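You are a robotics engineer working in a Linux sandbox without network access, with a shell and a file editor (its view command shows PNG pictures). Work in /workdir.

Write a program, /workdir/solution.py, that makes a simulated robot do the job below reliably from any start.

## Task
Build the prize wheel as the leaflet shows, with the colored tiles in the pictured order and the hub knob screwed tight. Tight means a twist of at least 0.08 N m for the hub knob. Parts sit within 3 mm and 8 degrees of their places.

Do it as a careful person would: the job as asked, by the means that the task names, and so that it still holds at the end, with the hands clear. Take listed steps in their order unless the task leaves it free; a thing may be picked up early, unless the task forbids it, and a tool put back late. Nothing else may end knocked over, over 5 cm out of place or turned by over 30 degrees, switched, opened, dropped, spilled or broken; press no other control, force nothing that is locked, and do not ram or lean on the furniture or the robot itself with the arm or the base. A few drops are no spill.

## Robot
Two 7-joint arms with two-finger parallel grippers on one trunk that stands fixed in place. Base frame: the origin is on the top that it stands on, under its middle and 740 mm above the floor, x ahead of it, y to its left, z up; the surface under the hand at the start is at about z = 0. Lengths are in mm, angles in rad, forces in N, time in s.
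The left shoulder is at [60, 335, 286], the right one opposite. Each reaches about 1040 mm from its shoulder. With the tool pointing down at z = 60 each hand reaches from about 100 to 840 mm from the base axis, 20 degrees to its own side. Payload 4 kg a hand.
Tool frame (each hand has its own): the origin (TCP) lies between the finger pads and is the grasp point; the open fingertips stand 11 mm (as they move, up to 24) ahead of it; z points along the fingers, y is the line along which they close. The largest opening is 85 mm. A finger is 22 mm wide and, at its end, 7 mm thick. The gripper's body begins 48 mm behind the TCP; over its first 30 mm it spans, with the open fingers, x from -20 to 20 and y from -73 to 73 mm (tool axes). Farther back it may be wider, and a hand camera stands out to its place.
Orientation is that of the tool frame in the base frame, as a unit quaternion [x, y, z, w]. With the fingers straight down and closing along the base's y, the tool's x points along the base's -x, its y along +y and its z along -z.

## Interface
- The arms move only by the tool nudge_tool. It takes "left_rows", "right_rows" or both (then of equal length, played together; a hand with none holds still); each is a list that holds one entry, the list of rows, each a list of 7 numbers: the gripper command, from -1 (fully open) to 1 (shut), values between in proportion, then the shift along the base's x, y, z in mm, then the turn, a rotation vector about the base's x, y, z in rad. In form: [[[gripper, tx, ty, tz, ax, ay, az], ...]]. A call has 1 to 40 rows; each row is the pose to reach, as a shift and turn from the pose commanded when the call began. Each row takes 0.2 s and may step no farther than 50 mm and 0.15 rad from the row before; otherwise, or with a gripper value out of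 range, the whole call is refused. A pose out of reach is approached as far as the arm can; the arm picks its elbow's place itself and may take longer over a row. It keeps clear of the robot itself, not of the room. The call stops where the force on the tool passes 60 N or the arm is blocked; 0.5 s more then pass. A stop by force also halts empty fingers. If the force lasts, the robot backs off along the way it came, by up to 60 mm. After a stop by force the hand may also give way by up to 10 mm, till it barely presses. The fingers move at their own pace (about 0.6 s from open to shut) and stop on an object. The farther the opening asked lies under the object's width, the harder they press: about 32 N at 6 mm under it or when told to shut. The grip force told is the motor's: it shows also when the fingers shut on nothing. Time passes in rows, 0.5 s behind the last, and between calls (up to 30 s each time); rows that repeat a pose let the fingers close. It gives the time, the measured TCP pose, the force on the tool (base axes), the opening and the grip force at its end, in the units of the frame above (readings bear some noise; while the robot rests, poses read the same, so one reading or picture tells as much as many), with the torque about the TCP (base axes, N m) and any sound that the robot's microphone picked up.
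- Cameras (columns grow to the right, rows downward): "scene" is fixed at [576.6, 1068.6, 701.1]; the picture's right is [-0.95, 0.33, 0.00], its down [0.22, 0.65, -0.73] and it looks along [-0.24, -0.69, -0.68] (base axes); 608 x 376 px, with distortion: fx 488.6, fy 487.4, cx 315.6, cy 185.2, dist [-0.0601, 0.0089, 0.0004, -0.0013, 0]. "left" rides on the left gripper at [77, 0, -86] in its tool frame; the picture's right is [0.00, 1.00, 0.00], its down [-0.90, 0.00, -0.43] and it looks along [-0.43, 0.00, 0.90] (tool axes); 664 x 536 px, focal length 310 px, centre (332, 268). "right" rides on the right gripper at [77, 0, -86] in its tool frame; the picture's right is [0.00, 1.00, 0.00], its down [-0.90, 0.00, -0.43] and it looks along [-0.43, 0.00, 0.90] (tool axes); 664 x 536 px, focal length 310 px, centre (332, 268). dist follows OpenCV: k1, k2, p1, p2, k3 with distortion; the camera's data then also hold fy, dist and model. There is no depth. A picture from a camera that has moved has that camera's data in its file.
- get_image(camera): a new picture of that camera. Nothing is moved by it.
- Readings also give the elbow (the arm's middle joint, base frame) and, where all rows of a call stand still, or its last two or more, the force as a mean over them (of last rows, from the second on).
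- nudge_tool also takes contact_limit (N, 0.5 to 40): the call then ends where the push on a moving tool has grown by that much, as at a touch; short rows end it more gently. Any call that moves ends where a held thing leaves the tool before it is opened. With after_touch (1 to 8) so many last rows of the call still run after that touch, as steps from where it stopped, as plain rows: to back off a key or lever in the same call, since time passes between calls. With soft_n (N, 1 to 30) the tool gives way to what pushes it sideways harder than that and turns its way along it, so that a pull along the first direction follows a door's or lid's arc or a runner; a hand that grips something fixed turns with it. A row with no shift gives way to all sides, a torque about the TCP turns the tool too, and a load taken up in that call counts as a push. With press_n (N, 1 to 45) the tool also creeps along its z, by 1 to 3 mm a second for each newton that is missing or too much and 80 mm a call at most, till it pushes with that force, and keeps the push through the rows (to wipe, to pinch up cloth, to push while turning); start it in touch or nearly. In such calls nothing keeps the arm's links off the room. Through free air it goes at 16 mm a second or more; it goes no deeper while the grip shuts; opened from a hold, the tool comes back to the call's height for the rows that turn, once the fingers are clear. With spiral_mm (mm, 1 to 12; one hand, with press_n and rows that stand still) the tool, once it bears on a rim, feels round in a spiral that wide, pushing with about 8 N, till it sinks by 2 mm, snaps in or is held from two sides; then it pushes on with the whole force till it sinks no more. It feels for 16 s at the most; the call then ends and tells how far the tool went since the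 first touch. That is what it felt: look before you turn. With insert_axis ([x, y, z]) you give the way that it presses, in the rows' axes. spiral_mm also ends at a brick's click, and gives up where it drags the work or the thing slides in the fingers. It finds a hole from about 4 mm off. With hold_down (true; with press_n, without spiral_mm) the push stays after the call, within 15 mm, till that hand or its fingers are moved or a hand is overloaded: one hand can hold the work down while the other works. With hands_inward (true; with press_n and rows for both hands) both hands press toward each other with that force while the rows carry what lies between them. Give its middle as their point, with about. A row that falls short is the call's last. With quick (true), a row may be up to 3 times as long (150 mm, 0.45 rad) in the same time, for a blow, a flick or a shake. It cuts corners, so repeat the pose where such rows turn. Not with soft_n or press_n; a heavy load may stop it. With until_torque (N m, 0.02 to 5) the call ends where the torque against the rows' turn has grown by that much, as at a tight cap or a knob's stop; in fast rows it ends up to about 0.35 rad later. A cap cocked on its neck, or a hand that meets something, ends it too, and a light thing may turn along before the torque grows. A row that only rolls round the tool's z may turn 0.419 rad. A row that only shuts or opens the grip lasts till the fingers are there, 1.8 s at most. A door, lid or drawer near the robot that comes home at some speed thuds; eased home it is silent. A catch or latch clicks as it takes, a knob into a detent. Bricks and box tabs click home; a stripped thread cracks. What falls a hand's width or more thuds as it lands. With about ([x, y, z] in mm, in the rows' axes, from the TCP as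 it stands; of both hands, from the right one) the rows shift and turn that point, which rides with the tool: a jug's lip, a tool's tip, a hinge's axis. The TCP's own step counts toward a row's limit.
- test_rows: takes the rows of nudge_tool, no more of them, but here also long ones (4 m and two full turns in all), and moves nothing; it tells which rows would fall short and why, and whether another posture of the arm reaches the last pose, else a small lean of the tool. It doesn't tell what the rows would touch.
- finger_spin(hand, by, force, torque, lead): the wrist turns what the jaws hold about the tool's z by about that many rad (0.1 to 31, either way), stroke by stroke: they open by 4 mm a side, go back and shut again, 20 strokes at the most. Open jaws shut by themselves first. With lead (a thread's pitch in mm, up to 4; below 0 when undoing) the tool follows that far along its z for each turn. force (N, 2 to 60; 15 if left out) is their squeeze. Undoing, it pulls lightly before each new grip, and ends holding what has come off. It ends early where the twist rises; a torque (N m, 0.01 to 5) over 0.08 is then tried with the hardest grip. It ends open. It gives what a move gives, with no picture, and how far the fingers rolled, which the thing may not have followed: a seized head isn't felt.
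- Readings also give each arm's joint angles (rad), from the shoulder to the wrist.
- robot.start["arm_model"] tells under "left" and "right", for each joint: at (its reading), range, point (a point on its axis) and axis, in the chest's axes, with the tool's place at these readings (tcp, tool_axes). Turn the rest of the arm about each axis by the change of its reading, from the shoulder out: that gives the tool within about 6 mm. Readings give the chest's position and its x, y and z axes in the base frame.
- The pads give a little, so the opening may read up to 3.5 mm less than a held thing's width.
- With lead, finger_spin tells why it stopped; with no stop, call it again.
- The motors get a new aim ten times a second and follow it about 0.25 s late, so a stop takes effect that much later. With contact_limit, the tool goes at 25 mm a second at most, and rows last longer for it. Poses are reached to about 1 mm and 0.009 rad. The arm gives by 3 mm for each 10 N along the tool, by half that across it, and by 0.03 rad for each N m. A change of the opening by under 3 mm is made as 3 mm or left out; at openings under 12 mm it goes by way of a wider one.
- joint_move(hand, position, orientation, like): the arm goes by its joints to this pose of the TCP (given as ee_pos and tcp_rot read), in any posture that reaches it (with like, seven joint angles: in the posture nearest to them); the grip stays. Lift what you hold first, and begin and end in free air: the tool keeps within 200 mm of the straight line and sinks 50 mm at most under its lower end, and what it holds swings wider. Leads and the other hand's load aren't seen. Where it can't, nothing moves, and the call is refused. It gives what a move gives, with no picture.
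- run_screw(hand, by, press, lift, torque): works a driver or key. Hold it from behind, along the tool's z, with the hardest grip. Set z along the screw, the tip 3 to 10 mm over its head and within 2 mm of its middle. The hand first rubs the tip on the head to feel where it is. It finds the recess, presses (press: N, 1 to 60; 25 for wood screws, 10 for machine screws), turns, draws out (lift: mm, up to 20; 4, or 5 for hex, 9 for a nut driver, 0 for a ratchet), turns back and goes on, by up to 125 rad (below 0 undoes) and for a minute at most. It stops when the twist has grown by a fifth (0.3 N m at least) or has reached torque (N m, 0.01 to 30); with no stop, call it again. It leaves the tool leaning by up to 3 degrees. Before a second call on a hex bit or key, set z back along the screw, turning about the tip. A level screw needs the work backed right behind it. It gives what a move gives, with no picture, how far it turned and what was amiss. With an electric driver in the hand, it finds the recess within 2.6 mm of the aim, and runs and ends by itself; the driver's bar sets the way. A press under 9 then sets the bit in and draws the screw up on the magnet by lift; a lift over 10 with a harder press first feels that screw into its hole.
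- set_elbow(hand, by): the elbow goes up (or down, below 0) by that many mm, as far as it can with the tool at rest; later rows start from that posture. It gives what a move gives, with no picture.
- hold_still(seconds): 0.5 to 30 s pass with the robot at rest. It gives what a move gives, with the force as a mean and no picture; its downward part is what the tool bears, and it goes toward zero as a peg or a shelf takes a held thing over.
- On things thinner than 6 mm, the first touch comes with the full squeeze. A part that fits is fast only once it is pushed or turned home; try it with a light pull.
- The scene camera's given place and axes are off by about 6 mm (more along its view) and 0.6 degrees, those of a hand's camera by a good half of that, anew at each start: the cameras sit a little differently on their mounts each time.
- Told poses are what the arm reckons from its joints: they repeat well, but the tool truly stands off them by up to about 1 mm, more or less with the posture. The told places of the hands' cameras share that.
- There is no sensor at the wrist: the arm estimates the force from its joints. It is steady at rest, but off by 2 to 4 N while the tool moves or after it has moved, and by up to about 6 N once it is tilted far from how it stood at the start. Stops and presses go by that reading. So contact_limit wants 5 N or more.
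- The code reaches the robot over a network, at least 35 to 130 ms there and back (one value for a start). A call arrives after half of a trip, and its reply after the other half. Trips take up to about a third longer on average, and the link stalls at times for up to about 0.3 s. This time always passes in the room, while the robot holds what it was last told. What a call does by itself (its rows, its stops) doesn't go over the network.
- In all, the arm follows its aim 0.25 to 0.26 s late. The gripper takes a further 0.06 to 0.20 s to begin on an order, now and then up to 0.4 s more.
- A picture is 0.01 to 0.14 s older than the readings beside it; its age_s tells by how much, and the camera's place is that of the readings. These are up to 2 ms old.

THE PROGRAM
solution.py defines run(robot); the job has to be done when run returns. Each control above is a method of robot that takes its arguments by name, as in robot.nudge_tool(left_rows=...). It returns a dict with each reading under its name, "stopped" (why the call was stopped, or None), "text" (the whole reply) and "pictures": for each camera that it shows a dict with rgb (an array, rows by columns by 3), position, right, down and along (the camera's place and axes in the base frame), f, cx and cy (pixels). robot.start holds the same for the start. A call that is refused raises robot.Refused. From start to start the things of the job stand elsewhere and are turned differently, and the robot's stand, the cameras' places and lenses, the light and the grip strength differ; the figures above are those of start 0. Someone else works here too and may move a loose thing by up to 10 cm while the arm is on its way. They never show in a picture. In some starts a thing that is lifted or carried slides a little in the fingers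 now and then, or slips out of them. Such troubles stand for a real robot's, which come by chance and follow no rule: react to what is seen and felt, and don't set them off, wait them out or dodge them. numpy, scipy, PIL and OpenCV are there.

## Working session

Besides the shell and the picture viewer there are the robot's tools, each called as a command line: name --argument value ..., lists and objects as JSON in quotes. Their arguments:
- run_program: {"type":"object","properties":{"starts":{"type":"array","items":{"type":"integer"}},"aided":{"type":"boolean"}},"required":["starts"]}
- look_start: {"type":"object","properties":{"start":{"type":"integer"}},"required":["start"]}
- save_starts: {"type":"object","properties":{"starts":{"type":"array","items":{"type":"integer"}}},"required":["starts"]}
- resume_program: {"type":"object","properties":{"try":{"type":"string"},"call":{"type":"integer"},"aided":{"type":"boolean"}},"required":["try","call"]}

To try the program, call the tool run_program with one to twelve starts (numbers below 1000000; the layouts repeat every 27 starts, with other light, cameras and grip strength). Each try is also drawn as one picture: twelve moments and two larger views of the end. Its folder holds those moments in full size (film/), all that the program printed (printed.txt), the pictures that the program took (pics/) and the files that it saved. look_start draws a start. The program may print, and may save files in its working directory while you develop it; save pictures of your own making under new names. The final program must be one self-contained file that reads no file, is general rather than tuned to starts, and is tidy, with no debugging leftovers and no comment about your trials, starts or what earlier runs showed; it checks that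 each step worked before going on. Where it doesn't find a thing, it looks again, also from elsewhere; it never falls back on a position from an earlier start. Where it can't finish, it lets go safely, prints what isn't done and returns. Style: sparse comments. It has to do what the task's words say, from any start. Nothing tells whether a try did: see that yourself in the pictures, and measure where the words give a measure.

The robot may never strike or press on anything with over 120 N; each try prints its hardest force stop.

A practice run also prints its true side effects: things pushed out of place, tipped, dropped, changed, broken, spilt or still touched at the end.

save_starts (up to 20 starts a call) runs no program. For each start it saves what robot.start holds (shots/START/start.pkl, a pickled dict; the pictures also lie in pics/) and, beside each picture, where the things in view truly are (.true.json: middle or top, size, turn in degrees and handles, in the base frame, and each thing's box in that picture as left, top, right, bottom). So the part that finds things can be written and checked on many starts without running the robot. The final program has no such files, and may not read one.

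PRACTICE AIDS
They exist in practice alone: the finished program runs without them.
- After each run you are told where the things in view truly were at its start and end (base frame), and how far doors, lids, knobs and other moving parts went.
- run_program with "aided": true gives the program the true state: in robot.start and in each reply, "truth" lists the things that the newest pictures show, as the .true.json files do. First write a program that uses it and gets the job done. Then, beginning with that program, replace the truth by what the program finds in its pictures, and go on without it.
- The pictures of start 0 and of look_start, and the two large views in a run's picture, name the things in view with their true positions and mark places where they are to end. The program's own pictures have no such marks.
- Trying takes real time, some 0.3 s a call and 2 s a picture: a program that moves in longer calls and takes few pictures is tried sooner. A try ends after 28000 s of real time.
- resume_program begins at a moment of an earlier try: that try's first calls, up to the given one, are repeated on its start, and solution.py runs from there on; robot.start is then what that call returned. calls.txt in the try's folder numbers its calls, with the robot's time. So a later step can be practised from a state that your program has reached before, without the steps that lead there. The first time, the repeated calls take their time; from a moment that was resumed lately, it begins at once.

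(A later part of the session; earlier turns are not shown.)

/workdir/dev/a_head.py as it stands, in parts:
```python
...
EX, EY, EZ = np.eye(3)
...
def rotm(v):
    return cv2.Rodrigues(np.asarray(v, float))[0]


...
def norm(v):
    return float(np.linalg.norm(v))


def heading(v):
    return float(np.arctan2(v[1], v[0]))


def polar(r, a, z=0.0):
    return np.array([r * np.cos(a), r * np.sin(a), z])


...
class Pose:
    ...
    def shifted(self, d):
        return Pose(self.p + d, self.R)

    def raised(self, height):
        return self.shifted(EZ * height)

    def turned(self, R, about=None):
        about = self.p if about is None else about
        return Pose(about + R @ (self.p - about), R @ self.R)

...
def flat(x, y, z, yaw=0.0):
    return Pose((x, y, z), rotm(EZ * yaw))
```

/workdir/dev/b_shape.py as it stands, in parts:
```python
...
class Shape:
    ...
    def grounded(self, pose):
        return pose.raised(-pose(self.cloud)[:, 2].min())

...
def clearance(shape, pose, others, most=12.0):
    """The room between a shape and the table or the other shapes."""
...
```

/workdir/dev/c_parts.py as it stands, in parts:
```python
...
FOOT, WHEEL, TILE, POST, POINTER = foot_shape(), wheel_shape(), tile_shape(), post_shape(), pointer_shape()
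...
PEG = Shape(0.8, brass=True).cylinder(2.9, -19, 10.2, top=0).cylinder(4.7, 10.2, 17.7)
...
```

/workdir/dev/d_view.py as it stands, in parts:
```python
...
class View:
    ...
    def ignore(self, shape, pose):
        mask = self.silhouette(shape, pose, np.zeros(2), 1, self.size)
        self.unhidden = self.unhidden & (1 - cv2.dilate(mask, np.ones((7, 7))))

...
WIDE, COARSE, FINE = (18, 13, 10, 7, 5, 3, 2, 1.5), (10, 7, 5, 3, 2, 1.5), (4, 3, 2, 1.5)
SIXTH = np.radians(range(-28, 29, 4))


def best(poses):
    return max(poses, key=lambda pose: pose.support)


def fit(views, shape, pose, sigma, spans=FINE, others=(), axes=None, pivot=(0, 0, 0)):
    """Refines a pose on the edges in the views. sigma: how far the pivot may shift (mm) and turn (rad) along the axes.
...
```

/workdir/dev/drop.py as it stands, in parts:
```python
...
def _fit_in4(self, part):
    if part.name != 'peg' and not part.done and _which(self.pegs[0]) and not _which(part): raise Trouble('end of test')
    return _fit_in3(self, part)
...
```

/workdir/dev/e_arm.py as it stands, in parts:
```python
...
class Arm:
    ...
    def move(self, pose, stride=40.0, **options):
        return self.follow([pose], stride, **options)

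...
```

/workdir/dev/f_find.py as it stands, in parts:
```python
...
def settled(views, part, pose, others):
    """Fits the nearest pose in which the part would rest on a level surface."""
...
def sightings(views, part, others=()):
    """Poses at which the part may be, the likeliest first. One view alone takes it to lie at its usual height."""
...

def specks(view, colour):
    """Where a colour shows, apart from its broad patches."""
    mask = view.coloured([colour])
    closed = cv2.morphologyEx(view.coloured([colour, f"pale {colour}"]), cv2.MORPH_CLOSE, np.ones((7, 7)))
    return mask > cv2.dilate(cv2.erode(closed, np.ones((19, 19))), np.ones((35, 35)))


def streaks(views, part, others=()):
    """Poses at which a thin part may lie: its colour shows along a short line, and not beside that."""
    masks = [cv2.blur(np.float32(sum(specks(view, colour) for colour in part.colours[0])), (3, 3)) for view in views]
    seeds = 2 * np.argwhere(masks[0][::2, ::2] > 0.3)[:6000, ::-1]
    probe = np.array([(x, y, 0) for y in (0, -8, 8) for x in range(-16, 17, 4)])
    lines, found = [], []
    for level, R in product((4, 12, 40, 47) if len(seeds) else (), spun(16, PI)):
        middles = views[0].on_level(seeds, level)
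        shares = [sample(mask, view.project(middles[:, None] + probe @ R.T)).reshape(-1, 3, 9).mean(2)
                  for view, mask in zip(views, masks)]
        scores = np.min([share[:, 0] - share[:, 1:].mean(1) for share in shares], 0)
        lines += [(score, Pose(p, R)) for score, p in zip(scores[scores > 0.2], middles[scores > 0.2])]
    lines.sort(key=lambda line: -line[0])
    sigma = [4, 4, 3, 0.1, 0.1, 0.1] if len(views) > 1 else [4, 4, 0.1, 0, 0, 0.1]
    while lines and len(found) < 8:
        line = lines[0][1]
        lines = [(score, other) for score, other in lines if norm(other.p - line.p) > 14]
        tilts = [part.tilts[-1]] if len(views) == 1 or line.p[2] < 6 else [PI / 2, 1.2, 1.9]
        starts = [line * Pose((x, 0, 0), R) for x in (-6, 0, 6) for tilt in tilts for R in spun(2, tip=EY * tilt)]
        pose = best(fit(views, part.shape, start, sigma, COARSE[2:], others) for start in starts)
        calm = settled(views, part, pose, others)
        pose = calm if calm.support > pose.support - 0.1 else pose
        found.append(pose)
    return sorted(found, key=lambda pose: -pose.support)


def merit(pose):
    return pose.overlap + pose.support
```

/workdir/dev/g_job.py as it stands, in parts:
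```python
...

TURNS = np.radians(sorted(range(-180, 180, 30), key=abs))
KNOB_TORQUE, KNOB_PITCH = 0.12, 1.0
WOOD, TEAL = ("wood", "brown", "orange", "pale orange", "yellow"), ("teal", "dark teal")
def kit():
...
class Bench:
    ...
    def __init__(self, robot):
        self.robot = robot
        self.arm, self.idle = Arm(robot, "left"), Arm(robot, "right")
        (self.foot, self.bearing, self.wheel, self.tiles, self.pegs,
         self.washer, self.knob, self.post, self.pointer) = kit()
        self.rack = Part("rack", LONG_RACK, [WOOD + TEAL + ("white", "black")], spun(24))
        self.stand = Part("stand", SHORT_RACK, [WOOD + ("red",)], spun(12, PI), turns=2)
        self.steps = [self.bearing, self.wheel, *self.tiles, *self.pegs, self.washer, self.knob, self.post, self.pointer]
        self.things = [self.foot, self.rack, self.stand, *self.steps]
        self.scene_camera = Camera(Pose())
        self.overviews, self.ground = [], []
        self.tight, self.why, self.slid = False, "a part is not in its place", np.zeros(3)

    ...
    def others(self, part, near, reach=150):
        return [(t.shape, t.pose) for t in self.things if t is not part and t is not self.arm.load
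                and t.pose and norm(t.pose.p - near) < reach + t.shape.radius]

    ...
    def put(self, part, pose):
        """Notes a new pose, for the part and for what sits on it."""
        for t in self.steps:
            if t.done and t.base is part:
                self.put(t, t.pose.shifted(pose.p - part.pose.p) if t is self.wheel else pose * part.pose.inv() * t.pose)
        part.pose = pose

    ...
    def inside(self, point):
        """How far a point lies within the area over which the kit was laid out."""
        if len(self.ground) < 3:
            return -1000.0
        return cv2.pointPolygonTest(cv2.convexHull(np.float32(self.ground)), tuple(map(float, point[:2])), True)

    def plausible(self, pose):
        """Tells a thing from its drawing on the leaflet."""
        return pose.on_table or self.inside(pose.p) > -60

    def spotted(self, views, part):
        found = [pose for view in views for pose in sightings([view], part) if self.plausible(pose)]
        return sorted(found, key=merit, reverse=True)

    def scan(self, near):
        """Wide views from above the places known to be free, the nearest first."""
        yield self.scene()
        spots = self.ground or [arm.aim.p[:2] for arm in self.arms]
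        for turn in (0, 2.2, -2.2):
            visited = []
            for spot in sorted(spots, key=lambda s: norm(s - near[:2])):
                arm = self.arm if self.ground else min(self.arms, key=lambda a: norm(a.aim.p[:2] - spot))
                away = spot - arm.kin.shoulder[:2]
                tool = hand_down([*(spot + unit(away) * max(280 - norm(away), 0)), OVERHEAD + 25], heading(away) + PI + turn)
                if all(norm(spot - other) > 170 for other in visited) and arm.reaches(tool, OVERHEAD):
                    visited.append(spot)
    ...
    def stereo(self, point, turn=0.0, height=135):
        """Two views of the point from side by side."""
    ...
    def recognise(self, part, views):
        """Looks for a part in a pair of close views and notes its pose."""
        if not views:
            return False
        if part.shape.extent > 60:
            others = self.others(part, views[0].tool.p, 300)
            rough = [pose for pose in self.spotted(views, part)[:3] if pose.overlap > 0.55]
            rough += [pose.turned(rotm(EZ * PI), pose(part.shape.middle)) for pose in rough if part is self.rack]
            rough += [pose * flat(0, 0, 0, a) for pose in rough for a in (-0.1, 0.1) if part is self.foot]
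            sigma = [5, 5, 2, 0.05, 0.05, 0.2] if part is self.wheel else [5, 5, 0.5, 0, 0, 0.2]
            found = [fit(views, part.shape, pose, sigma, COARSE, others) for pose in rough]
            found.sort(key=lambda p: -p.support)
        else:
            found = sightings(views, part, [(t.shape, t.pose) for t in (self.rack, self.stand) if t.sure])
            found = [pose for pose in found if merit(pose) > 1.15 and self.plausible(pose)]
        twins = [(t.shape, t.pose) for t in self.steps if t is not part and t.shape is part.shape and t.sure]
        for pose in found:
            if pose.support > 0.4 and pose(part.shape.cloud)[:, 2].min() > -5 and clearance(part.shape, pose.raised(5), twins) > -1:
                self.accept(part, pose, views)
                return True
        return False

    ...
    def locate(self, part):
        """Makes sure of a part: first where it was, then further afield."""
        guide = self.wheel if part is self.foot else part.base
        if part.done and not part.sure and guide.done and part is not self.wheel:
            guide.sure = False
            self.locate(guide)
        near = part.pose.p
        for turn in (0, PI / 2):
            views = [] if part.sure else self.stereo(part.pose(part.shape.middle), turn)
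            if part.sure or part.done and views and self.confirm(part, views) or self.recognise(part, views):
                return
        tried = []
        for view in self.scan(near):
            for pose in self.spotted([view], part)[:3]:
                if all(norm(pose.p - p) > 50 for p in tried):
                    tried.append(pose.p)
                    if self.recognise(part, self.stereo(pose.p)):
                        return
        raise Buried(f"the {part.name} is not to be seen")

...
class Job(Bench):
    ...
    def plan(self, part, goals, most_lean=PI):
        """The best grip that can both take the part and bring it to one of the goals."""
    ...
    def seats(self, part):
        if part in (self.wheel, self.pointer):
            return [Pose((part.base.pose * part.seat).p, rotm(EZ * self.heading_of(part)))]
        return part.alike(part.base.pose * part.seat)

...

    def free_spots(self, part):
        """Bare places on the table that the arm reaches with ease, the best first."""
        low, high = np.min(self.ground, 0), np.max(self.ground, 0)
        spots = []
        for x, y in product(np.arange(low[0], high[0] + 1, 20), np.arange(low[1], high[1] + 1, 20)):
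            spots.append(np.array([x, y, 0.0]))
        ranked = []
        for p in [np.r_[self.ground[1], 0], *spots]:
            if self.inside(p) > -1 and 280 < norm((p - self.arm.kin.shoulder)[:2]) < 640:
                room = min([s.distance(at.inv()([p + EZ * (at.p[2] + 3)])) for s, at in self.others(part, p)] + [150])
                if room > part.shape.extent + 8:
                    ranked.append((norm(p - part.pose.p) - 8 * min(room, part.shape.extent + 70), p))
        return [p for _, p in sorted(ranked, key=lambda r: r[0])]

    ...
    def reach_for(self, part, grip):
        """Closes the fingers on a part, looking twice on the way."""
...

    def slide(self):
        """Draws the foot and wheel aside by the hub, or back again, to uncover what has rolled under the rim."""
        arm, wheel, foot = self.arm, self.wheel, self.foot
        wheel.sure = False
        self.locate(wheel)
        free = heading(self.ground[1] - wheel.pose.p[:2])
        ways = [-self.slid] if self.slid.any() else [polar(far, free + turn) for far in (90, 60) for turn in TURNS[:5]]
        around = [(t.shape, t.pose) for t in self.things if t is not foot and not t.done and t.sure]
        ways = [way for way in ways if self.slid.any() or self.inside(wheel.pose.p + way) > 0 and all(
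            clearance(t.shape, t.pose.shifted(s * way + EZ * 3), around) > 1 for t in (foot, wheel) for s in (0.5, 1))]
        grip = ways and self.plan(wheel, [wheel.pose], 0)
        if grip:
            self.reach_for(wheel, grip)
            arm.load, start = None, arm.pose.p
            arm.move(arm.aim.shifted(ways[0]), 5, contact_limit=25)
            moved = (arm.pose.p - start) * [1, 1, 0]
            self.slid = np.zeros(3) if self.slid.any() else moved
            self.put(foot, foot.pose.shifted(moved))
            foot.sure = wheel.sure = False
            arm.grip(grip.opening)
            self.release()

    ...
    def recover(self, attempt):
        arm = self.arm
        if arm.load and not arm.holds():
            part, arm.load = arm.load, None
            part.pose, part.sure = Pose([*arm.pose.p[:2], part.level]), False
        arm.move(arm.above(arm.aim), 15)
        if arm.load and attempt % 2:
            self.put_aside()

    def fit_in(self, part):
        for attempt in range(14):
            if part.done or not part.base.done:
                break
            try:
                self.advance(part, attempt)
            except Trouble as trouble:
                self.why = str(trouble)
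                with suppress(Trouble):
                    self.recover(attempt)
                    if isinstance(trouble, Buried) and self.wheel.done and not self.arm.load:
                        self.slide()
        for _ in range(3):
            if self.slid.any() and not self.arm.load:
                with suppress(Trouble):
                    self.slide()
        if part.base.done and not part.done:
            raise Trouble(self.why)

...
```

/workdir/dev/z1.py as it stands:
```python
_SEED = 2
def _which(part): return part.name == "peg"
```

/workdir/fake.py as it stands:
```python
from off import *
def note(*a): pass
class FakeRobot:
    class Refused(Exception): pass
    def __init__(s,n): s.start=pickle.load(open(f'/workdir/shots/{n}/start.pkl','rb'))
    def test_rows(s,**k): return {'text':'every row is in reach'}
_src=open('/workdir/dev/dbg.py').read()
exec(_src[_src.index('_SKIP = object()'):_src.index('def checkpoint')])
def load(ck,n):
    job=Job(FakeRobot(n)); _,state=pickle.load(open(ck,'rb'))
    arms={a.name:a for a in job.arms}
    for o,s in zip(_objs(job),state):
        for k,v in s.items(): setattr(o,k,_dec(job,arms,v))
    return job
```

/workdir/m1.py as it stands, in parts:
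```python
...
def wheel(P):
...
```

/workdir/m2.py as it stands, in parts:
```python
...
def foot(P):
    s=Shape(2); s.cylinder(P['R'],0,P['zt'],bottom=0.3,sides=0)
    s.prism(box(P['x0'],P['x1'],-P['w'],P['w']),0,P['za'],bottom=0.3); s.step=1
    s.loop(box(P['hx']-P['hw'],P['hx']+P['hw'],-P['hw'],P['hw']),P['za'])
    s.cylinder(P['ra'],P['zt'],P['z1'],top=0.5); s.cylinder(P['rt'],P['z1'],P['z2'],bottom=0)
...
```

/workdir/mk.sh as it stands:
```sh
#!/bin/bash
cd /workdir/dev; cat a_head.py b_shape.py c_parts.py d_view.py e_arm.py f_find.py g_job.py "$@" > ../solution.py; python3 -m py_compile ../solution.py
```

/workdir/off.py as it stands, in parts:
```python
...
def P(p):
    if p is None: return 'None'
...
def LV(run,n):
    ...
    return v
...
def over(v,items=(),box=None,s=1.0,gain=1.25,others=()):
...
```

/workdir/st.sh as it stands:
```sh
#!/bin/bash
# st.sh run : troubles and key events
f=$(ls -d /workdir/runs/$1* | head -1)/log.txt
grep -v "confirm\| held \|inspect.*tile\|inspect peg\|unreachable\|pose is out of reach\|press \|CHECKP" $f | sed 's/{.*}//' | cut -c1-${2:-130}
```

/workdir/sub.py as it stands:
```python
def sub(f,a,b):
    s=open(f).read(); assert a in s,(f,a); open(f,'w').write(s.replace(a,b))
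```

View /workdir/v/a.png

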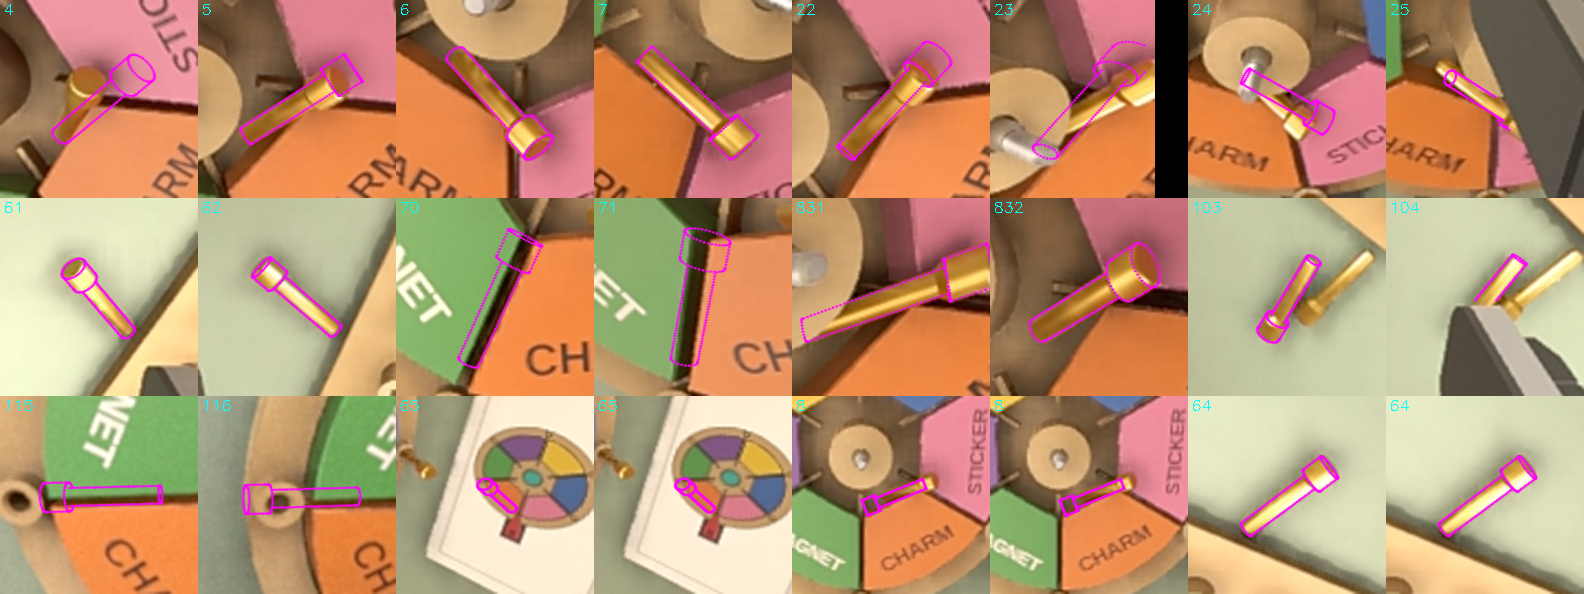

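```bash
cd /workdir; python3 - <<'E'
from sub import sub
f='dev/f_find.py'
sub(f,'''    while lines and len(found) < 8:
        line = lines[0][1]
        lines = [(score, other) for score, other in lines if norm(other.p - line.p) > 14]
''','''    for line in distinct([line for _, line in lines], 14)[:8]:
''')
sub(f,'''        pose = best(fit(views, part.shape, start, sigma, COARSE[2:], others) for start in starts)
        calm = settled(views, part, pose, others)
        pose = calm if calm.support > pose.support - 0.1 else pose
        found.append(pose)
    return sorted(found, key=lambda pose: -pose.support)
''','''        fits = [fit(views, part.shape, start, sigma, COARSE[2:], others) for start in starts]
        fits = [p for p in fits if p.count > 75 * len(views) and clearance(part.shape, p.raised(2.5), others) > -1]
        if fits:
            pose = best(fits)
            found.append(settled(views, part, pose, others) if pose.p[2] < 6 else pose)
            found[-1].on_table = False
    return sorted((pose for pose in found if pose.support > 0.5), key=lambda pose: -pose.support)


def distinct(poses, apart):
    """The poses, less those that lie near an earlier one."""
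    kept = []
    for pose in poses:
        if all(norm(pose.p - other.p) > apart for other in kept):
            kept.append(pose)
    return kept
''')
sub(f,"for line in distinct([line for _, line in lines], 14)[:8]:","for line in distinct([line for _, line in lines[:3000]], 14)[:8]:")
f='dev/g_job.py'
sub(f,'''    def spotted(self, views, part):
        found = [pose for view in views for pose in sightings([view], part) if self.plausible(pose)]
        return sorted(found, key=merit, reverse=True)
''','''    def spotted(self, views, part):
        found = [pose for view in views for pose in sightings([view], part) if self.plausible(pose)]
        return sorted(found, key=merit, reverse=True)

    def twins(self, part):
        return [(t.shape, t.pose) for t in self.steps if t is not part and t.shape is part.shape and (t.sure or t.done)]

    def stray_pegs(self, views, part):
        """Where a peg may lie; the other pegs are blotted out of the views."""
        if part not in self.pegs:
            return []
        for view, twin in product(views, self.twins(part)):
            view.ignore(*twin)
        return [pose for pose in streaks(views, part, self.others(part, self.wheel.pose.p, 300)) if self.plausible(pose)]
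''')
sub(f,'''            found = sightings(views, part, [(t.shape, t.pose) for t in (self.rack, self.stand) if t.sure])
            found = [pose for pose in found if merit(pose) > 1.15 and self.plausible(pose)]
        twins = [(t.shape, t.pose) for t in self.steps if t is not part and t.shape is part.shape and t.sure]
        for pose in found:
            if pose.support > 0.4 and pose(part.shape.cloud)[:, 2].min() > -5 and clearance(part.shape, pose.raised(5), twins) > -1:
''','''            found = [pose for pose in self.stray_pegs(views, part) if pose.support > 0.58]
            fixed = [(t.shape, t.pose) for t in (self.rack, self.stand) if t.sure]
            found += [pose for pose in sightings(views, part, fixed) if merit(pose) > 1.15 and self.plausible(pose)
                      and (part not in self.pegs or clearance(PEG, pose.raised(4), self.others(part, pose.p)) > -3.5)]
        for pose in found:
            apart = all(norm(pose.p - twin.p) > 15 for _, twin in self.twins(part))
            if apart and pose.support > 0.4 and pose(part.shape.cloud)[:, 2].min() > -5:
''')
sub(f,'''        tried = []
        for view in self.scan(near):
            for pose in self.spotted([view], part)[:3]:
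                if all(norm(pose.p - p) > 50 for p in tried):
                    tried.append(pose.p)
                    if self.recognise(part, self.stereo(pose.p)):
                        return
''','''        tried = []
        for view in self.scan(near):
            leads = distinct(tried + self.stray_pegs([view], part)[:2] + self.spotted([view], part)[:2], 50)
            for pose in leads[len(tried):]:
                if self.recognise(part, self.stereo(pose.p)):
                    return
            tried = leads
''')
sub(f,"self.spotted([view], part)[:2], 50)","self.spotted([view], part)[:3], 50)")
sub(f,'''            part.pose, part.sure = Pose([*arm.pose.p[:2], part.level]), False
''','''            part.pose, part.sure = Pose([*arm.pose.p[:2], part.level]), False
            self.wheel.sure = self.wheel.sure and not self.wheel.done
''')
sub(f,'''self.why, self.slid = False, "a part is not in its place", np.zeros(3)''','''self.why, self.home = False, "a part is not in its place", None''')
sub(f,'''        ways = [-self.slid] if self.slid.any() else [polar(far, free + turn) for far in (90, 60) for turn in TURNS[:5]]
        around = [(t.shape, t.pose) for t in self.things if t is not foot and not t.done and t.sure]
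        ways = [way for way in ways if self.slid.any() or self.inside(wheel.pose.p + way) > 0 and all(
            clearance(t.shape, t.pose.shifted(s * way + EZ * 3), around) > 1 for t in (foot, wheel) for s in (0.5, 1))]
        grip = ways and self.plan(wheel, [wheel.pose], 0)
        if grip:
            self.reach_for(wheel, grip)
            arm.load, start = None, arm.pose.p
            arm.move(arm.aim.shifted(ways[0]), 5, contact_limit=25)
            moved = (arm.pose.p - start) * [1, 1, 0]
            self.slid = np.zeros(3) if self.slid.any() else moved
            self.put(foot, foot.pose.shifted(moved))
            foot.sure = wheel.sure = False
''','''        around = [(t.shape, t.pose) for t in self.things if not t.done and t.sure]

        def clear(way):
            swept = [(t.shape, t.pose.shifted(s * way + EZ * 3)) for t in (foot, wheel) for s in (0.5, 1)]
            return self.inside(wheel.pose.p + way) > 0 and all(clearance(*body, around) > 1 for body in swept)

        ways = [polar(far, free + turn) for far in (90, 60) for turn in TURNS[:5]]
        ways = [(self.home.p - wheel.pose.p) * [1, 1, 0]] if self.home else list(filter(clear, ways))
        grip = ways and self.plan(wheel, [wheel.pose], 0)
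        if grip:
            self.reach_for(wheel, grip)
            arm.load, start = None, arm.pose.p
            arm.move(arm.aim.shifted(ways[0]), 5, contact_limit=25)
            self.home = None if self.home else wheel.pose
            self.put(foot, foot.pose.shifted((arm.pose.p - start) * [1, 1, 0]))
            foot.sure = wheel.sure = False
''')
sub(f,"if self.slid.any() and not self.arm.load:","if self.home and not self.arm.load:")
E
sed -i 's/_SEED = 2/_SEED = 3/' dev/z1.py
./mk.sh dbg.py z1.py drop.py; grep -n "def locate" -A24 dev/g_job.py
```

```text
277:    def locate(self, part):
278-        """Makes sure of a part: first where it was, then further afield."""
279-        guide = self.wheel if part is self.foot else part.base
280-        if part.done and not part.sure and guide.done and part is not self.wheel:
281-            guide.sure = False
282-            self.locate(guide)
283-        near = part.pose.p
284-        for turn in (0, PI / 2):
285-            views = [] if part.sure else self.stereo(part.pose(part.shape.middle), turn)
286-            if part.sure or part.done and views and self.confirm(part, views) or self.recognise(part, views):
287-                return
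288-        tried = []
289-        for view in self.scan(near):
290-            leads = distinct(tried + self.stray_pegs([view], part)[:2] + self.spotted([view], part)[:3], 50)
291-            for pose in leads[len(tried):]:
292-                if self.recognise(part, self.stereo(pose.p)):
293-                    return
294-            tried = leads
295-        raise Buried(f"the {part.name} is not to be seen")
296-
297-    def park(self, arm):
298-        side = np.sign(arm.kin.shoulder[1])
299-        spot = np.array([*self.ground[1], 220]) if arm is self.arm else np.array([260, 250 * side, OVERHEAD + 30])
300-        arm.travel(hand_down(spot, heading(spot - arm.kin.shoulder) + PI), CRUISE if arm is self.arm else OVERHEAD)
301-
```

```bash
cd /workdir; python3 - <<'E'
from sub import sub
f='dev/g_job.py'
sub(f,'''        for attempt in range(14):
            if part.done or not part.base.done:
                break
''','''        searches = 0
        for attempt in range(14):
            if part.done or not part.base.done or searches > 3:
                break
''')
sub(f,'''                self.why = str(trouble)
                with suppress(Trouble):
                    self.recover(attempt)
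                    if isinstance(trouble, Buried) and self.wheel.done and not self.arm.load:
''','''                self.why, buried = str(trouble), isinstance(trouble, Buried)
                searches += buried
                with suppress(Trouble):
                    self.recover(attempt)
                    if buried and self.wheel.done and not self.arm.load:
''')
E
./mk.sh dbg.py z1.py drop.py
```

```text
(no output)
```

resume_program --try "034_start87" --call 358

```text
start 87: the program ran to its end; ended at 1264 s after 609 calls; force stops 0; side effects: none; picture: runs/040_start87/film.png
truly, at the start (base frame, mm): prize wheel foot middle [384.0, 316.0, 36.0], turned -118.0 degrees; ball bearing middle [435.0, 675.0, 15.0], turned -142.0 degrees; wooden wheel middle [584.0, 500.0, 16.0], turned -135.0 degrees; prize tile middle [294.0, 130.0, 7.0], turned -161.0 degrees; brass peg middle [470.0, 647.0, 27.0], turned -135.0 degrees; prize tile middle [158.0, 252.0, 7.0], turned -134.0 degrees; brass peg middle [442.0, 619.0, 27.0], turned -135.0 degrees; prize tile middle [147.0, 125.0, 7.0], turned -131.0 degrees; brass peg middle [414.0, 590.0, 27.0], turned -135.0 degrees; prize tile middle [216.0, 51.0, 7.0], turned -113.0 degrees; brass peg middle [385.0, 562.0, 27.0], turned -135.0 degrees; prize tile middle [223.0, 203.0, 7.0], turned -125.0 degrees; brass peg middle [357.0, 534.0, 27.0], turned -135.0 degrees; prize tile middle [24.0, 202.0, 7.0], turned -134.0 degrees; brass peg middle [329.0, 506.0, 27.0], turned -135.0 degrees; nylon washer middle [391.0, 627.0, 17.0], turned -135.0 degrees
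truly, at the end (base frame, mm): prize wheel foot middle [390.0, 326.0, 36.0], turned -118.0 degrees; wooden wheel middle [407.0, 357.0, 41.0], turned -125.0 degrees; prize tile middle [402.0, 298.0, 37.0], turned -5.0 degrees; brass peg middle [315.0, 364.0, 49.0], turned -122.0 degrees; prize tile middle [455.0, 323.0, 37.0], turned 55.0 degrees; prize tile middle [462.0, 382.0, 37.0], turned 115.0 degrees; prize tile middle [413.0, 416.0, 36.0], turned 175.0 degrees; prize tile middle [359.0, 390.0, 36.0], turned -125.0 degrees; brass peg middle [446.0, 273.0, 49.0], turned -93.0 degrees; prize tile middle [353.0, 331.0, 36.0], turned -66.0 degrees; brass peg middle [354.0, 280.0, 49.0], turned 137.0 degrees; nylon washer middle [391.0, 627.0, 17.0], turned -135.0 degrees; pointer post middle [231.0, 440.0, 44.0], turned -135.0 degrees; red pointer middle [188.0, 387.0, 22.0], turned -139.0 degrees; hub knob middle [349.0, 585.0, 28.0], turned -135.0 degrees; leaflet middle [628.0, 204.0, 133.0], turned -143.0 degrees
Stopped: end of test.
Not in place: washer, knob, post, pointer.
```

```bash
cd /workdir; ./st.sh 040 120 | grep -v "contact\|taken\|slipped\|touch\|thud\|tilt 180.0 9.6" | cut -c1-100
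```

```text
[473 v3] DROPPED peg [365.2 300.4 149.5] yaw -20.8 tilt 179.7
[484 v7] recognise peg True [380.89 318.07  40.74] yaw 11.2 tilt 57.8
[484 v7] plan peg 15.87 [-8.15 14.12 28.57] yaw -60.0 tilt 145.0 9.60
[510 v13] in peg True [ 0.65  0.39 -4.12] yaw 0.1 tilt 0.2
[530 v18] DROPPED peg [405.2 454.5 150.7] yaw -48.7 tilt 179.6
[540 v22] recognise peg False [404.5 454.4  19. ] yaw 0.0 tilt 0.0
[550 v24] recognise peg True [444.51 431.02  10.49] yaw 42.9 tilt 101.8
[565 v26] plan wheel 0.21 [ 0.    0.   36.23] yaw 180.0 tilt 180.0 34
[590 v33] recognise peg False [444.51 431.02  10.49] yaw 42.9 tilt 101.8
[601 v35] recognise peg False [444.51 431.02  10.49] yaw 42.9 tilt 101.8
[609 v37] recognise peg False [444.51 431.02  10.49] yaw 42.9 tilt 101.8
[616 v39] recognise peg False [444.51 431.02  10.49] yaw 42.9 tilt 101.8
[636 v42] recognise peg False [444.51 431.02  10.49] yaw 42.9 tilt 101.8
[636 v42] recognise peg False [444.51 431.02  10.49] yaw 42.9 tilt 101.8
[639 v43] recognise peg False [444.51 431.02  10.49] yaw 42.9 tilt 101.8
[646 v45] recognise peg False [444.51 431.02  10.49] yaw 42.9 tilt 101.8
[654 v46] recognise peg False [444.51 431.02  10.49] yaw 42.9 tilt 101.8
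[662 v48] recognise peg False [444.51 431.02  10.49] yaw 42.9 tilt 101.8
[676 v50]     left set_elbow  F [1.8, 1.1, 0.1] gap 85.20 ['left hand out of reach, approached as fa
[707 v56] recognise peg False [444.51 431.02  10.49] yaw 42.9 tilt 101.8
[715 v56]     left set_elbow  F [1.5, 0.1, 0.0] gap 85.20 ['left hand out of reach, approached as fa
[730 v60] recognise peg False [444.51 431.02  10.49] yaw 42.9 tilt 101.8
[730 v60] recognise peg False [444.51 431.02  10.49] yaw 42.9 tilt 101.8
[733 v61] recognise peg False [444.51 431.02  10.49] yaw 42.9 tilt 101.8
[749 v64] recognise peg False [444.51 431.02  10.49] yaw 42.9 tilt 101.8
[749 v64] recognise peg False [444.51 431.02  10.49] yaw 42.9 tilt 101.8
[768 v65]     left set_elbow  F [-0.4, 1.2, 0.1] gap 85.20 ['left hand out of reach, approached as f
[784 v66]     left set_elbow  F [0.5, 1.0, -0.6] gap 85.20 ['left hand out of reach, approached as f
[786 v68] recognise peg False [444.51 431.02  10.49] yaw 42.9 tilt 101.8
[786 v68] TROUBLE the peg is not to be seen
[793 v70] plan wheel 0.09 [ 0.    0.   36.23] yaw -120.0 tilt 180.0 34
[818 v77] recognise peg True [534.8  467.06   4.2 ] yaw 162.4 tilt 87.1
[818 v77] plan peg 21.88 [ 0.   22.44 17.72] yaw -90.0 tilt 120.0 9.60
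[849 v83] in peg True [-0.07  0.79 -2.96] yaw -0.1 tilt 0.3
[870 v88] DROPPED peg [437.3 486.9 150.5] yaw -82.6 tilt 179.8
[880 v92] recognise peg False [437.1 487.   19. ] yaw 0.0 tilt 0.0
[890 v94] recognise peg True [454.68 447.29   4.11] yaw 27.4 tilt 87.1
[903 v96] plan wheel 0.10 [ 0.    0.   36.23] yaw 120.0 tilt 180.0 34
[927 v103] recognise peg False [454.68 447.29   4.11] yaw 27.4 tilt 87.1
[937 v105] recognise peg False [454.68 447.29   4.11] yaw 27.4 tilt 87.1
[947 v107] recognise peg False [454.68 447.29   4.11] yaw 27.4 tilt 87.1
[963 v110] recognise peg False [454.68 447.29   4.11] yaw 27.4 tilt 87.1
[979 v113] recognise peg True [558.05 434.21   4.15] yaw -50.5 tilt 87.1
[979 v113] plan peg 21.52 [ 10.25 -17.76  23.82] yaw 120.0 tilt 95.0 9.60
[997 v116] TROUBLE the arm did not get there
[999 v116] TROUBLE there is no way to bring the peg to its place
[1012 v119] recognise peg True [526.06 572.37   4.16] yaw -34.9 tilt 87.1
[1012 v119] plan peg 21.79 [ 11.22 -19.43  17.72] yaw 120.0 tilt 120.0 9.60
[1036 v125] in peg True [-0.16  0.41 -2.52] yaw -0.1 tilt 0.5
[1047 v129] plan wheel 0.04 [ 0.    0.   36.23] yaw 60.0 tilt 180.0 34
[1079 v137] DROPPED peg [442.7 520.5 150.2] yaw -23.2 tilt 179.7
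[1089 v141] recognise peg True [439.69 552.89   4.12] yaw 37.3 tilt 87.1
[1089 v141] plan peg 19.45 [-10.72  18.58  21.55] yaw -60.0 tilt 130.0 9.60
[1114 v147] in peg True [ 0.7   0.05 -3.46] yaw 0.1 tilt 0.3
[1134 v152] DROPPED peg [423.9 540.8 151.3] yaw -83.5 tilt 179.8
[1146 v156] recognise peg False [423.9 540.8  19. ] yaw 0.0 tilt 0.0
[1154 v158] recognise peg True [454.51 564.02   4.13] yaw 41.5 tilt 87.1
[1154 v158] plan peg 20.70 [-10.72  18.58  21.55] yaw -60.0 tilt 130.0 9.60
[1180 v164] in peg True [-0.3   0.15 -3.46] yaw -0.2 tilt 0.5
[1201 v169] DROPPED peg [353.1 391.6 150.6] yaw -122.0 tilt 179.8
[1210 v173] recognise peg False [353.3 391.9  19. ] yaw 0.0 tilt 0.0
[1220 v175] recognise peg True [383.24 418.16  46.64] yaw -20.3 tilt 85.9
[1220 v175] plan peg 23.35 [11.01 19.08 19.66] yaw -120.0 tilt 125.0 9.60
[1251 v181] in peg True [ 0.12  0.62 -3.39] yaw -0.3 tilt 0.5
[1258 v183] TROUBLE end of test
```

```bash
cd /workdir; python3 - <<'E'
from sub import sub
f='dev/g_job.py'
sub(f,'''    def free_spots(self, part):
        """Bare places on the table that the arm reaches with ease, the best first."""
        low, high = np.min(self.ground, 0), np.max(self.ground, 0)
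        spots = []
        for x, y in product(np.arange(low[0], high[0] + 1, 20), np.arange(low[1], high[1] + 1, 20)):
            spots.append(np.array([x, y, 0.0]))
        ranked = []
        for p in [np.r_[self.ground[1], 0], *spots]:
            if self.inside(p) > -1 and 280 < norm((p - self.arm.kin.shoulder)[:2]) < 640:
''','''    def handy(self, point):
        return self.inside(point) > -1 and 280 < norm((point - self.arm.kin.shoulder)[:2]) < 640

    def free_spots(self, part):
        """Bare places on the table that the arm reaches with ease, the best first."""
        grid = product(*(np.arange(min(values), max(values) + 1, 20) for values in zip(*self.ground)))
        ranked = []
        for p in (np.r_[spot, 0.0] for spot in (self.ground[1], *grid)):
            if self.handy(p):
''')
sub(f,"    def slide(self):","    def slide(self, part):")
sub(f,"self.slide()","self.slide(part)")
sub(f,'''        free = heading(self.ground[1] - wheel.pose.p[:2])
        around = [(t.shape, t.pose) for t in self.things if not t.done and t.sure]
''','''        around = [(t.shape, t.pose) for t in self.things if t.sure and not t.done and t is not part]
''')
sub(f,"return self.inside(wheel.pose.p + way) > 0 and all(","return self.handy(wheel.pose.p + way) and all(")
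sub(f,'''        ways = [polar(far, free + turn) for far in (90, 60) for turn in TURNS[:5]]
''','''        ways = sorted((polar(far, a) for far in (90, 60) for a in TURNS), key=lambda w: -norm(wheel.pose.p + w - part.pose.p))
''')
E
grep -n "^\[9[89]" runs/040*/log.txt | cut -c1-330; grep -n "^\[10[01]" runs/040*/log.txt | cut -c1-200 | head -8
```

```text
111:[987 v114] confirm peg [558.14 434.37   4.15] yaw -51.2 tilt 87.1 sup 0.77/95 0.75
112:[989 v115] confirm peg [558.05 434.58   4.15] yaw -52.4 tilt 87.0 sup 0.63/207 0.54
113:[992 v116] taken peg [558.26 434.31   4.15] yaw -52.4 tilt 87.2 sup 0.66/56 [-0.08  0.52 -0.26]
114:[997 v116] TROUBLE the arm did not get there
115:[999 v116] TROUBLE there is no way to bring the peg to its place
116:[1002 v117] held peg 0.07 0.24 [ 0.19 -0.06  1.84] [-0. -0.  0.] [ 0. -0.  0.]
117:[1012 v119] recognise peg True [526.06 572.37   4.16] yaw -34.9 tilt 87.1
118:[1012 v119] plan peg 21.79 [ 11.22 -19.43  17.72] yaw 120.0 tilt 120.0 9.60
119:[1017 v120] confirm peg [525.94 572.61   4.15] yaw -35.3 tilt 87.1 sup 0.62/135 0.61
120:[1018 v121] confirm peg [525.93 572.63   4.14] yaw -35.6 tilt 87.1 sup 0.60/262 0.55
```

```bash
cd /workdir; python3 - <<'E'
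from sub import sub
sub('dev/drop.py',"if part.name != 'peg' and not part.done and _which(self.pegs[0]) and not _which(part): raise","if not part.done and not _which(part): raise")
E
echo '_SEED = 5
def _which(part): return part.name in ("bearing", "wheel") or "tile" in part.name' > dev/z1.py
./mk.sh dbg.py z1.py drop.py; echo "/workdir/runs/034_start87/ck97.pkl" > resume.txt
```

```text
(no output)
```

resume_program --try "034_start87" --call 97

```text
start 87: the program ran to its end; ended at 780 s after 497 calls; force stops 0; side effects: none; picture: runs/041_start87/film.png
truly, at the start (base frame, mm): prize wheel foot middle [384.0, 316.0, 36.0], turned -118.0 degrees; ball bearing middle [435.0, 675.0, 15.0], turned -142.0 degrees; wooden wheel middle [584.0, 500.0, 16.0], turned -135.0 degrees; prize tile middle [294.0, 130.0, 7.0], turned -161.0 degrees; brass peg middle [470.0, 647.0, 27.0], turned -135.0 degrees; prize tile middle [158.0, 252.0, 7.0], turned -134.0 degrees; brass peg middle [442.0, 619.0, 27.0], turned -135.0 degrees; prize tile middle [147.0, 125.0, 7.0], turned -131.0 degrees; brass peg middle [414.0, 590.0, 27.0], turned -135.0 degrees; prize tile middle [216.0, 51.0, 7.0], turned -113.0 degrees; brass peg middle [385.0, 562.0, 27.0], turned -135.0 degrees; prize tile middle [223.0, 203.0, 7.0], turned -125.0 degrees; brass peg middle [357.0, 534.0, 27.0], turned -135.0 degrees; prize tile middle [24.0, 202.0, 7.0], turned -134.0 degrees; brass peg middle [329.0, 506.0, 27.0], turned -135.0 degrees; nylon washer middle [391.0, 627.0, 17.0], turned -135.0 degrees
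truly, at the end (base frame, mm): prize wheel foot middle [384.0, 316.0, 36.0], turned -118.0 degrees; ball bearing middle [400.0, 347.0, 22.0], turned -42.0 degrees; wooden wheel middle [498.0, 398.0, 29.0], turned -117.0 degrees; prize tile middle [294.0, 130.0, 7.0], turned -161.0 degrees; brass peg middle [470.0, 647.0, 27.0], turned -135.0 degrees; prize tile middle [158.0, 252.0, 7.0], turned -134.0 degrees; brass peg middle [442.0, 619.0, 27.0], turned -135.0 degrees; prize tile middle [147.0, 125.0, 7.0], turned -131.0 degrees; brass peg middle [414.0, 590.0, 27.0], turned -135.0 degrees; prize tile middle [216.0, 51.0, 7.0], turned -113.0 degrees; brass peg middle [385.0, 562.0, 27.0], turned -135.0 degrees; prize tile middle [223.0, 203.0, 7.0], turned -125.0 degrees; brass peg middle [357.0, 534.0, 27.0], turned -135.0 degrees; prize tile middle [24.0, 202.0, 7.0], turned -134.0 degrees; brass peg middle [329.0, 506.0, 27.0], turned -135.0 degrees; nylon washer middle [391.0, 627.0, 17.0], turned -135.0 degrees
Stopped: end of test.
Not in place: wheel, pink tile, blue tile, yellow tile, purple tile, green tile, orange tile, peg, peg, peg, peg, peg, peg, washer, knob, post, pointer.
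```

```bash
cd /workdir; ./st.sh 041 120 | grep -v "contact\|taken\|slipped\|touch\|thud\|tilt 180.0 9.6" | cut -c1-110 | uniq -f3 | head -50
```

```text
[0 v0] plan bearing 2.87 [-3.41 -1.97 22.34] yaw 30.0 tilt 170.0 22
[142 v3] DROPPED bearing [433.5 395.6 126.7] yaw 56.2 tilt 175.5
[149 v3]     left set_elbow  F [-0.2, 1.6, 0.6] gap 85.20 ['left hand out of reach, approached as far as the a
[150 v5] recognise bearing True [459.61 419.53   3.52] yaw 0.0 tilt 0.0
[150 v5] plan bearing 0.67 [ 0.    0.   22.68] yaw 60.0 tilt 180.0 22
[169 v11] in bearing True [ 0.16 -0.17 42.21] yaw 0.2 tilt 0.0
[175 v13] inspect bearing 0.82 1.00 [ 0.31 -0.14 42.27] 0.00
[183 v13] tamp bearing 12 [ 0.67  0.56 39.47] [-1.8, 1.9, 11.3]
[185 v13] tamp bearing 18 [ 0.77  0.36 38.67] [-2.7, 1.7, 18.0]
[187 v13] tamp bearing 24 [ 0.87  0.66 34.37] [-3.9, 1.8, 21.6]
[189 v13] tamp bearing 30 [ 0.97  0.56 19.27] [-4.0, 1.8, 21.8]
[191 v13] tamp bearing 30 [0.87 0.46 4.07] [-2.9, 0.9, 21.2]
[194 v13] tamp bearing 30 [0.77 1.16 0.07] [-4.1, 1.9, 31.1]
[202 v15] inspect bearing 0.87 1.00 [0.64 0.24 1.37] 0.15
[202 v15] plan wheel 0.16 [ 0.    0.   36.23] yaw -150.0 tilt 180.0 34
[215 v18] DROPPED wheel [433.6 363.2 136.7] yaw 89.5 tilt 179.7
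[221 v20] recognise wheel False [433.7 363.4   0. ] yaw 0.0 tilt 0.0
[373 v55] TROUBLE the wheel is not to be seen
[379 v57] recognise wheel False [433.7 363.4   0. ] yaw 0.0 tilt 0.0
[387 v57]     left set_elbow  F [-0.6, 0.8, -1.3] gap 85.20 ['left hand out of reach, approached as far as the
[388 v59] recognise wheel False [433.7 363.4   0. ] yaw 0.0 tilt 0.0
[505 v86] TROUBLE the wheel is not to be seen
[511 v88] recognise wheel False [433.7 363.4   0. ] yaw 0.0 tilt 0.0
[518 v88]     left set_elbow  F [-0.6, 1.0, -0.9] gap 85.20 ['left hand out of reach, approached as far as the
[520 v90] recognise wheel False [433.7 363.4   0. ] yaw 0.0 tilt 0.0
[636 v117] TROUBLE the wheel is not to be seen
[643 v119] recognise wheel False [433.7 363.4   0. ] yaw 0.0 tilt 0.0
[650 v119]     left set_elbow  F [0.3, 0.3, -0.9] gap 85.20 ['left hand out of reach, approached as far as the
[652 v121] recognise wheel False [433.7 363.4   0. ] yaw 0.0 tilt 0.0
[771 v148] TROUBLE the wheel is not to be seen
[774 v148] GAVE UP wheel
[774 v148] TROUBLE end of test
[780 v148]     left set_elbow  F [0.5, 0.8, -1.2] gap 85.20 ['left hand out of reach, approached as far as the
```

```bash
cd /workdir; python3 - <<'E'
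from off import *
ims=[over(LV('041',n),s=0.6) for n in (19,20,21,22,23,24,25,26)]
grid(ims,'v/a.png',4)
w=kit()[2]
for n in (19,20,21,22,23):
    v=LV('041',n); print(n,[P(p) for p in sightings([v],w)[:2]])
E
```

```text
19 ['[500.64 397.59   0.1 ] yaw -0.4 tilt 0.0 sup 0.19/678 iou 0.94', '[643.84 219.76   0.  ] yaw 7.1 tilt 0.0 sup 0.41/155 iou 0.42']
20 ['[492.27 393.71  -0.03] yaw 0.6 tilt 0.0 sup 0.17/792 iou 0.86', '[721.19 276.47   0.  ] yaw 41.5 tilt 0.0 sup 0.15/355 iou 0.85']
21 ['[497.6  393.17   0.1 ] yaw -0.3 tilt 0.0 sup 0.23/744 iou 0.93']
22 ['[503.22 398.99  -0.05] yaw -1.2 tilt 0.0 sup 0.24/676 iou 0.92', '[579.47 174.35   0.01] yaw 30.1 tilt 0.0 sup 0.26/316 iou 0.57']
23 ['[498.43 398.    -0.04] yaw 0.8 tilt 0.0 sup 0.23/715 iou 0.93', '[632.45 210.43   0.  ] yaw 47.6 tilt 0.0 sup 0.25/245 iou 0.54']
```

View /workdir/v/a.png

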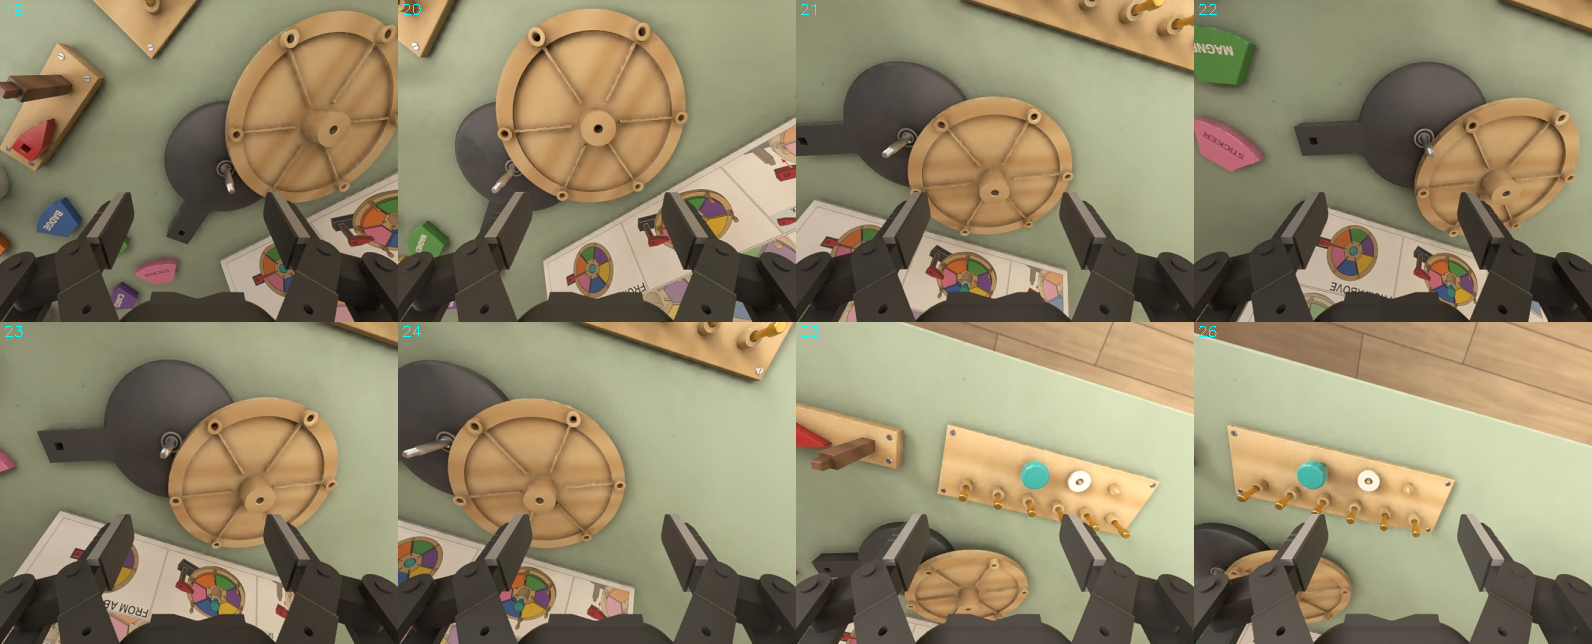

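```bash
cd /workdir; python3 - <<'E'
from sub import sub
f='dev/g_job.py'
sub(f,'''            found = [fit(views, part.shape, pose, sigma, COARSE, others) for pose in rough]
            found.sort(key=lambda p: -p.support)
''','''            found = [fit(views, part.shape, pose, sigma, COARSE, others) for pose in rough]
            if part is self.wheel and found and best(found).support < 0.6:
                found.append(tipped_wheel(views, rough[0], others))
            found.sort(key=lambda p: -p.support)
''')
sub('dev/f_find.py','''def specks(''','''def tipped_wheel(views, level, others):
    """Fits a wheel that lies partly on something else."""
    measure = partial(fit, views, WHEEL, sigma=[9, 9, 9, 0.2, 0.2, 0.2], others=others)
    starts = [WHEEL.grounded(level.turned(rotm(polar(tilt, a)))) for tilt in (0.12, 0.3) for a in TURNS]
    pose = best(measure(start, spans=WIDE) for start in [level.raised(15), *starts])
    return best(measure(pose * flat(0, 0, 0, a), spans=COARSE) for a in SIXTH)


def specks(''')
sub(f,"TURNS = np.radians(sorted(range(-180, 180, 30), key=abs))\n","")
sub('dev/d_view.py',"SIXTH = np.radians(range(-28, 29, 4))\n","SIXTH, TURNS = np.radians(range(-28, 29, 4)), np.radians(sorted(range(-180, 180, 30), key=abs))\n")
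E
python3 - <<'E'
from fake import *
import time
job=load('runs/034_start87/ck139.pkl',6)
for ns in ((19,20),(21,22),(23,24)):
    vs=[LV('041',n) for n in ns]; t=time.time()
    print(job.recognise(job.wheel,vs),P(job.wheel.pose),time.time()-t)
g=job.plan(job.wheel,job.seats(job.wheel)); print(g and P(g.tool))
E
```

```text
True [496.6  397.44  13.01] yaw 63.0 tilt 7.6 13.142305612564087
True [496.69 397.14  12.57] yaw 63.0 tilt 7.7 10.590108871459961
True [496.64 397.54  12.6 ] yaw 63.1 tilt 7.6 11.26453447341919
[ 0.    0.   36.23] yaw 90.0 tilt 180.0
```

```bash
cd /workdir; sed -i 's/for tilt in (0.12, 0.3) for a in TURNS\]/for tilt in (0.12, 0.3, 0.5) for a in TURNS]/' dev/f_find.py; sed -i 's/_SEED = 5/_SEED = 8/' dev/z1.py
./mk.sh dbg.py z1.py drop.py; echo "/workdir/runs/034_start87/ck139.pkl" > resume.txt
```

```text
(no output)
```

resume_program --try "034_start87" --call 139

```text
start 87: the program ran to its end; ended at 625 s after 380 calls; force stops 0; side effects: none; picture: runs/042_start87/film.png
truly, at the start (base frame, mm): prize wheel foot middle [384.0, 316.0, 36.0], turned -118.0 degrees; ball bearing middle [435.0, 675.0, 15.0], turned -142.0 degrees; wooden wheel middle [584.0, 500.0, 16.0], turned -135.0 degrees; prize tile middle [294.0, 130.0, 7.0], turned -161.0 degrees; brass peg middle [470.0, 647.0, 27.0], turned -135.0 degrees; prize tile middle [158.0, 252.0, 7.0], turned -134.0 degrees; brass peg middle [442.0, 619.0, 27.0], turned -135.0 degrees; prize tile middle [147.0, 125.0, 7.0], turned -131.0 degrees; brass peg middle [414.0, 590.0, 27.0], turned -135.0 degrees; prize tile middle [216.0, 51.0, 7.0], turned -113.0 degrees; brass peg middle [385.0, 562.0, 27.0], turned -135.0 degrees; prize tile middle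 [223.0, 203.0, 7.0], turned -125.0 degrees; brass peg middle [357.0, 534.0, 27.0], turned -135.0 degrees; prize tile middle [24.0, 202.0, 7.0], turned -134.0 degrees; brass peg middle [329.0, 506.0, 27.0], turned -135.0 degrees; nylon washer middle [391.0, 627.0, 17.0], turned -135.0 degrees
truly, at the end (base frame, mm): prize wheel foot middle [384.0, 316.0, 36.0], turned -118.0 degrees; wooden wheel middle [400.0, 347.0, 41.0], turned -115.0 degrees; prize tile middle [405.0, 288.0, 36.0], turned 4.0 degrees; brass peg middle [470.0, 647.0, 27.0], turned -135.0 degrees; prize tile middle [454.0, 322.0, 37.0], turned -116.0 degrees; brass peg middle [442.0, 619.0, 27.0], turned -135.0 degrees; prize tile middle [449.0, 380.0, 37.0], turned 125.0 degrees; brass peg middle [414.0, 590.0, 27.0], turned -135.0 degrees; prize tile middle [396.0, 405.0, 37.0], turned -175.0 degrees; prize tile middle [347.0, 372.0, 36.0], turned -115.0 degrees; brass peg middle [357.0, 534.0, 27.0], turned -135.0 degrees; prize tile middle [351.0, 313.0, 36.0], turned -56.0 degrees; brass peg middle [329.0, 506.0, 27.0], turned -135.0 degrees; nylon washer middle [391.0, 627.0, 17.0], turned -135.0 degrees; pointer post middle [231.0, 440.0, 44.0], turned -135.0 degrees; red pointer middle [188.0, 387.0, 22.0], turned -139.0 degrees
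Stopped: end of test.
Not in place: peg, peg, peg, peg, peg, peg, washer, knob, post, pointer.
```

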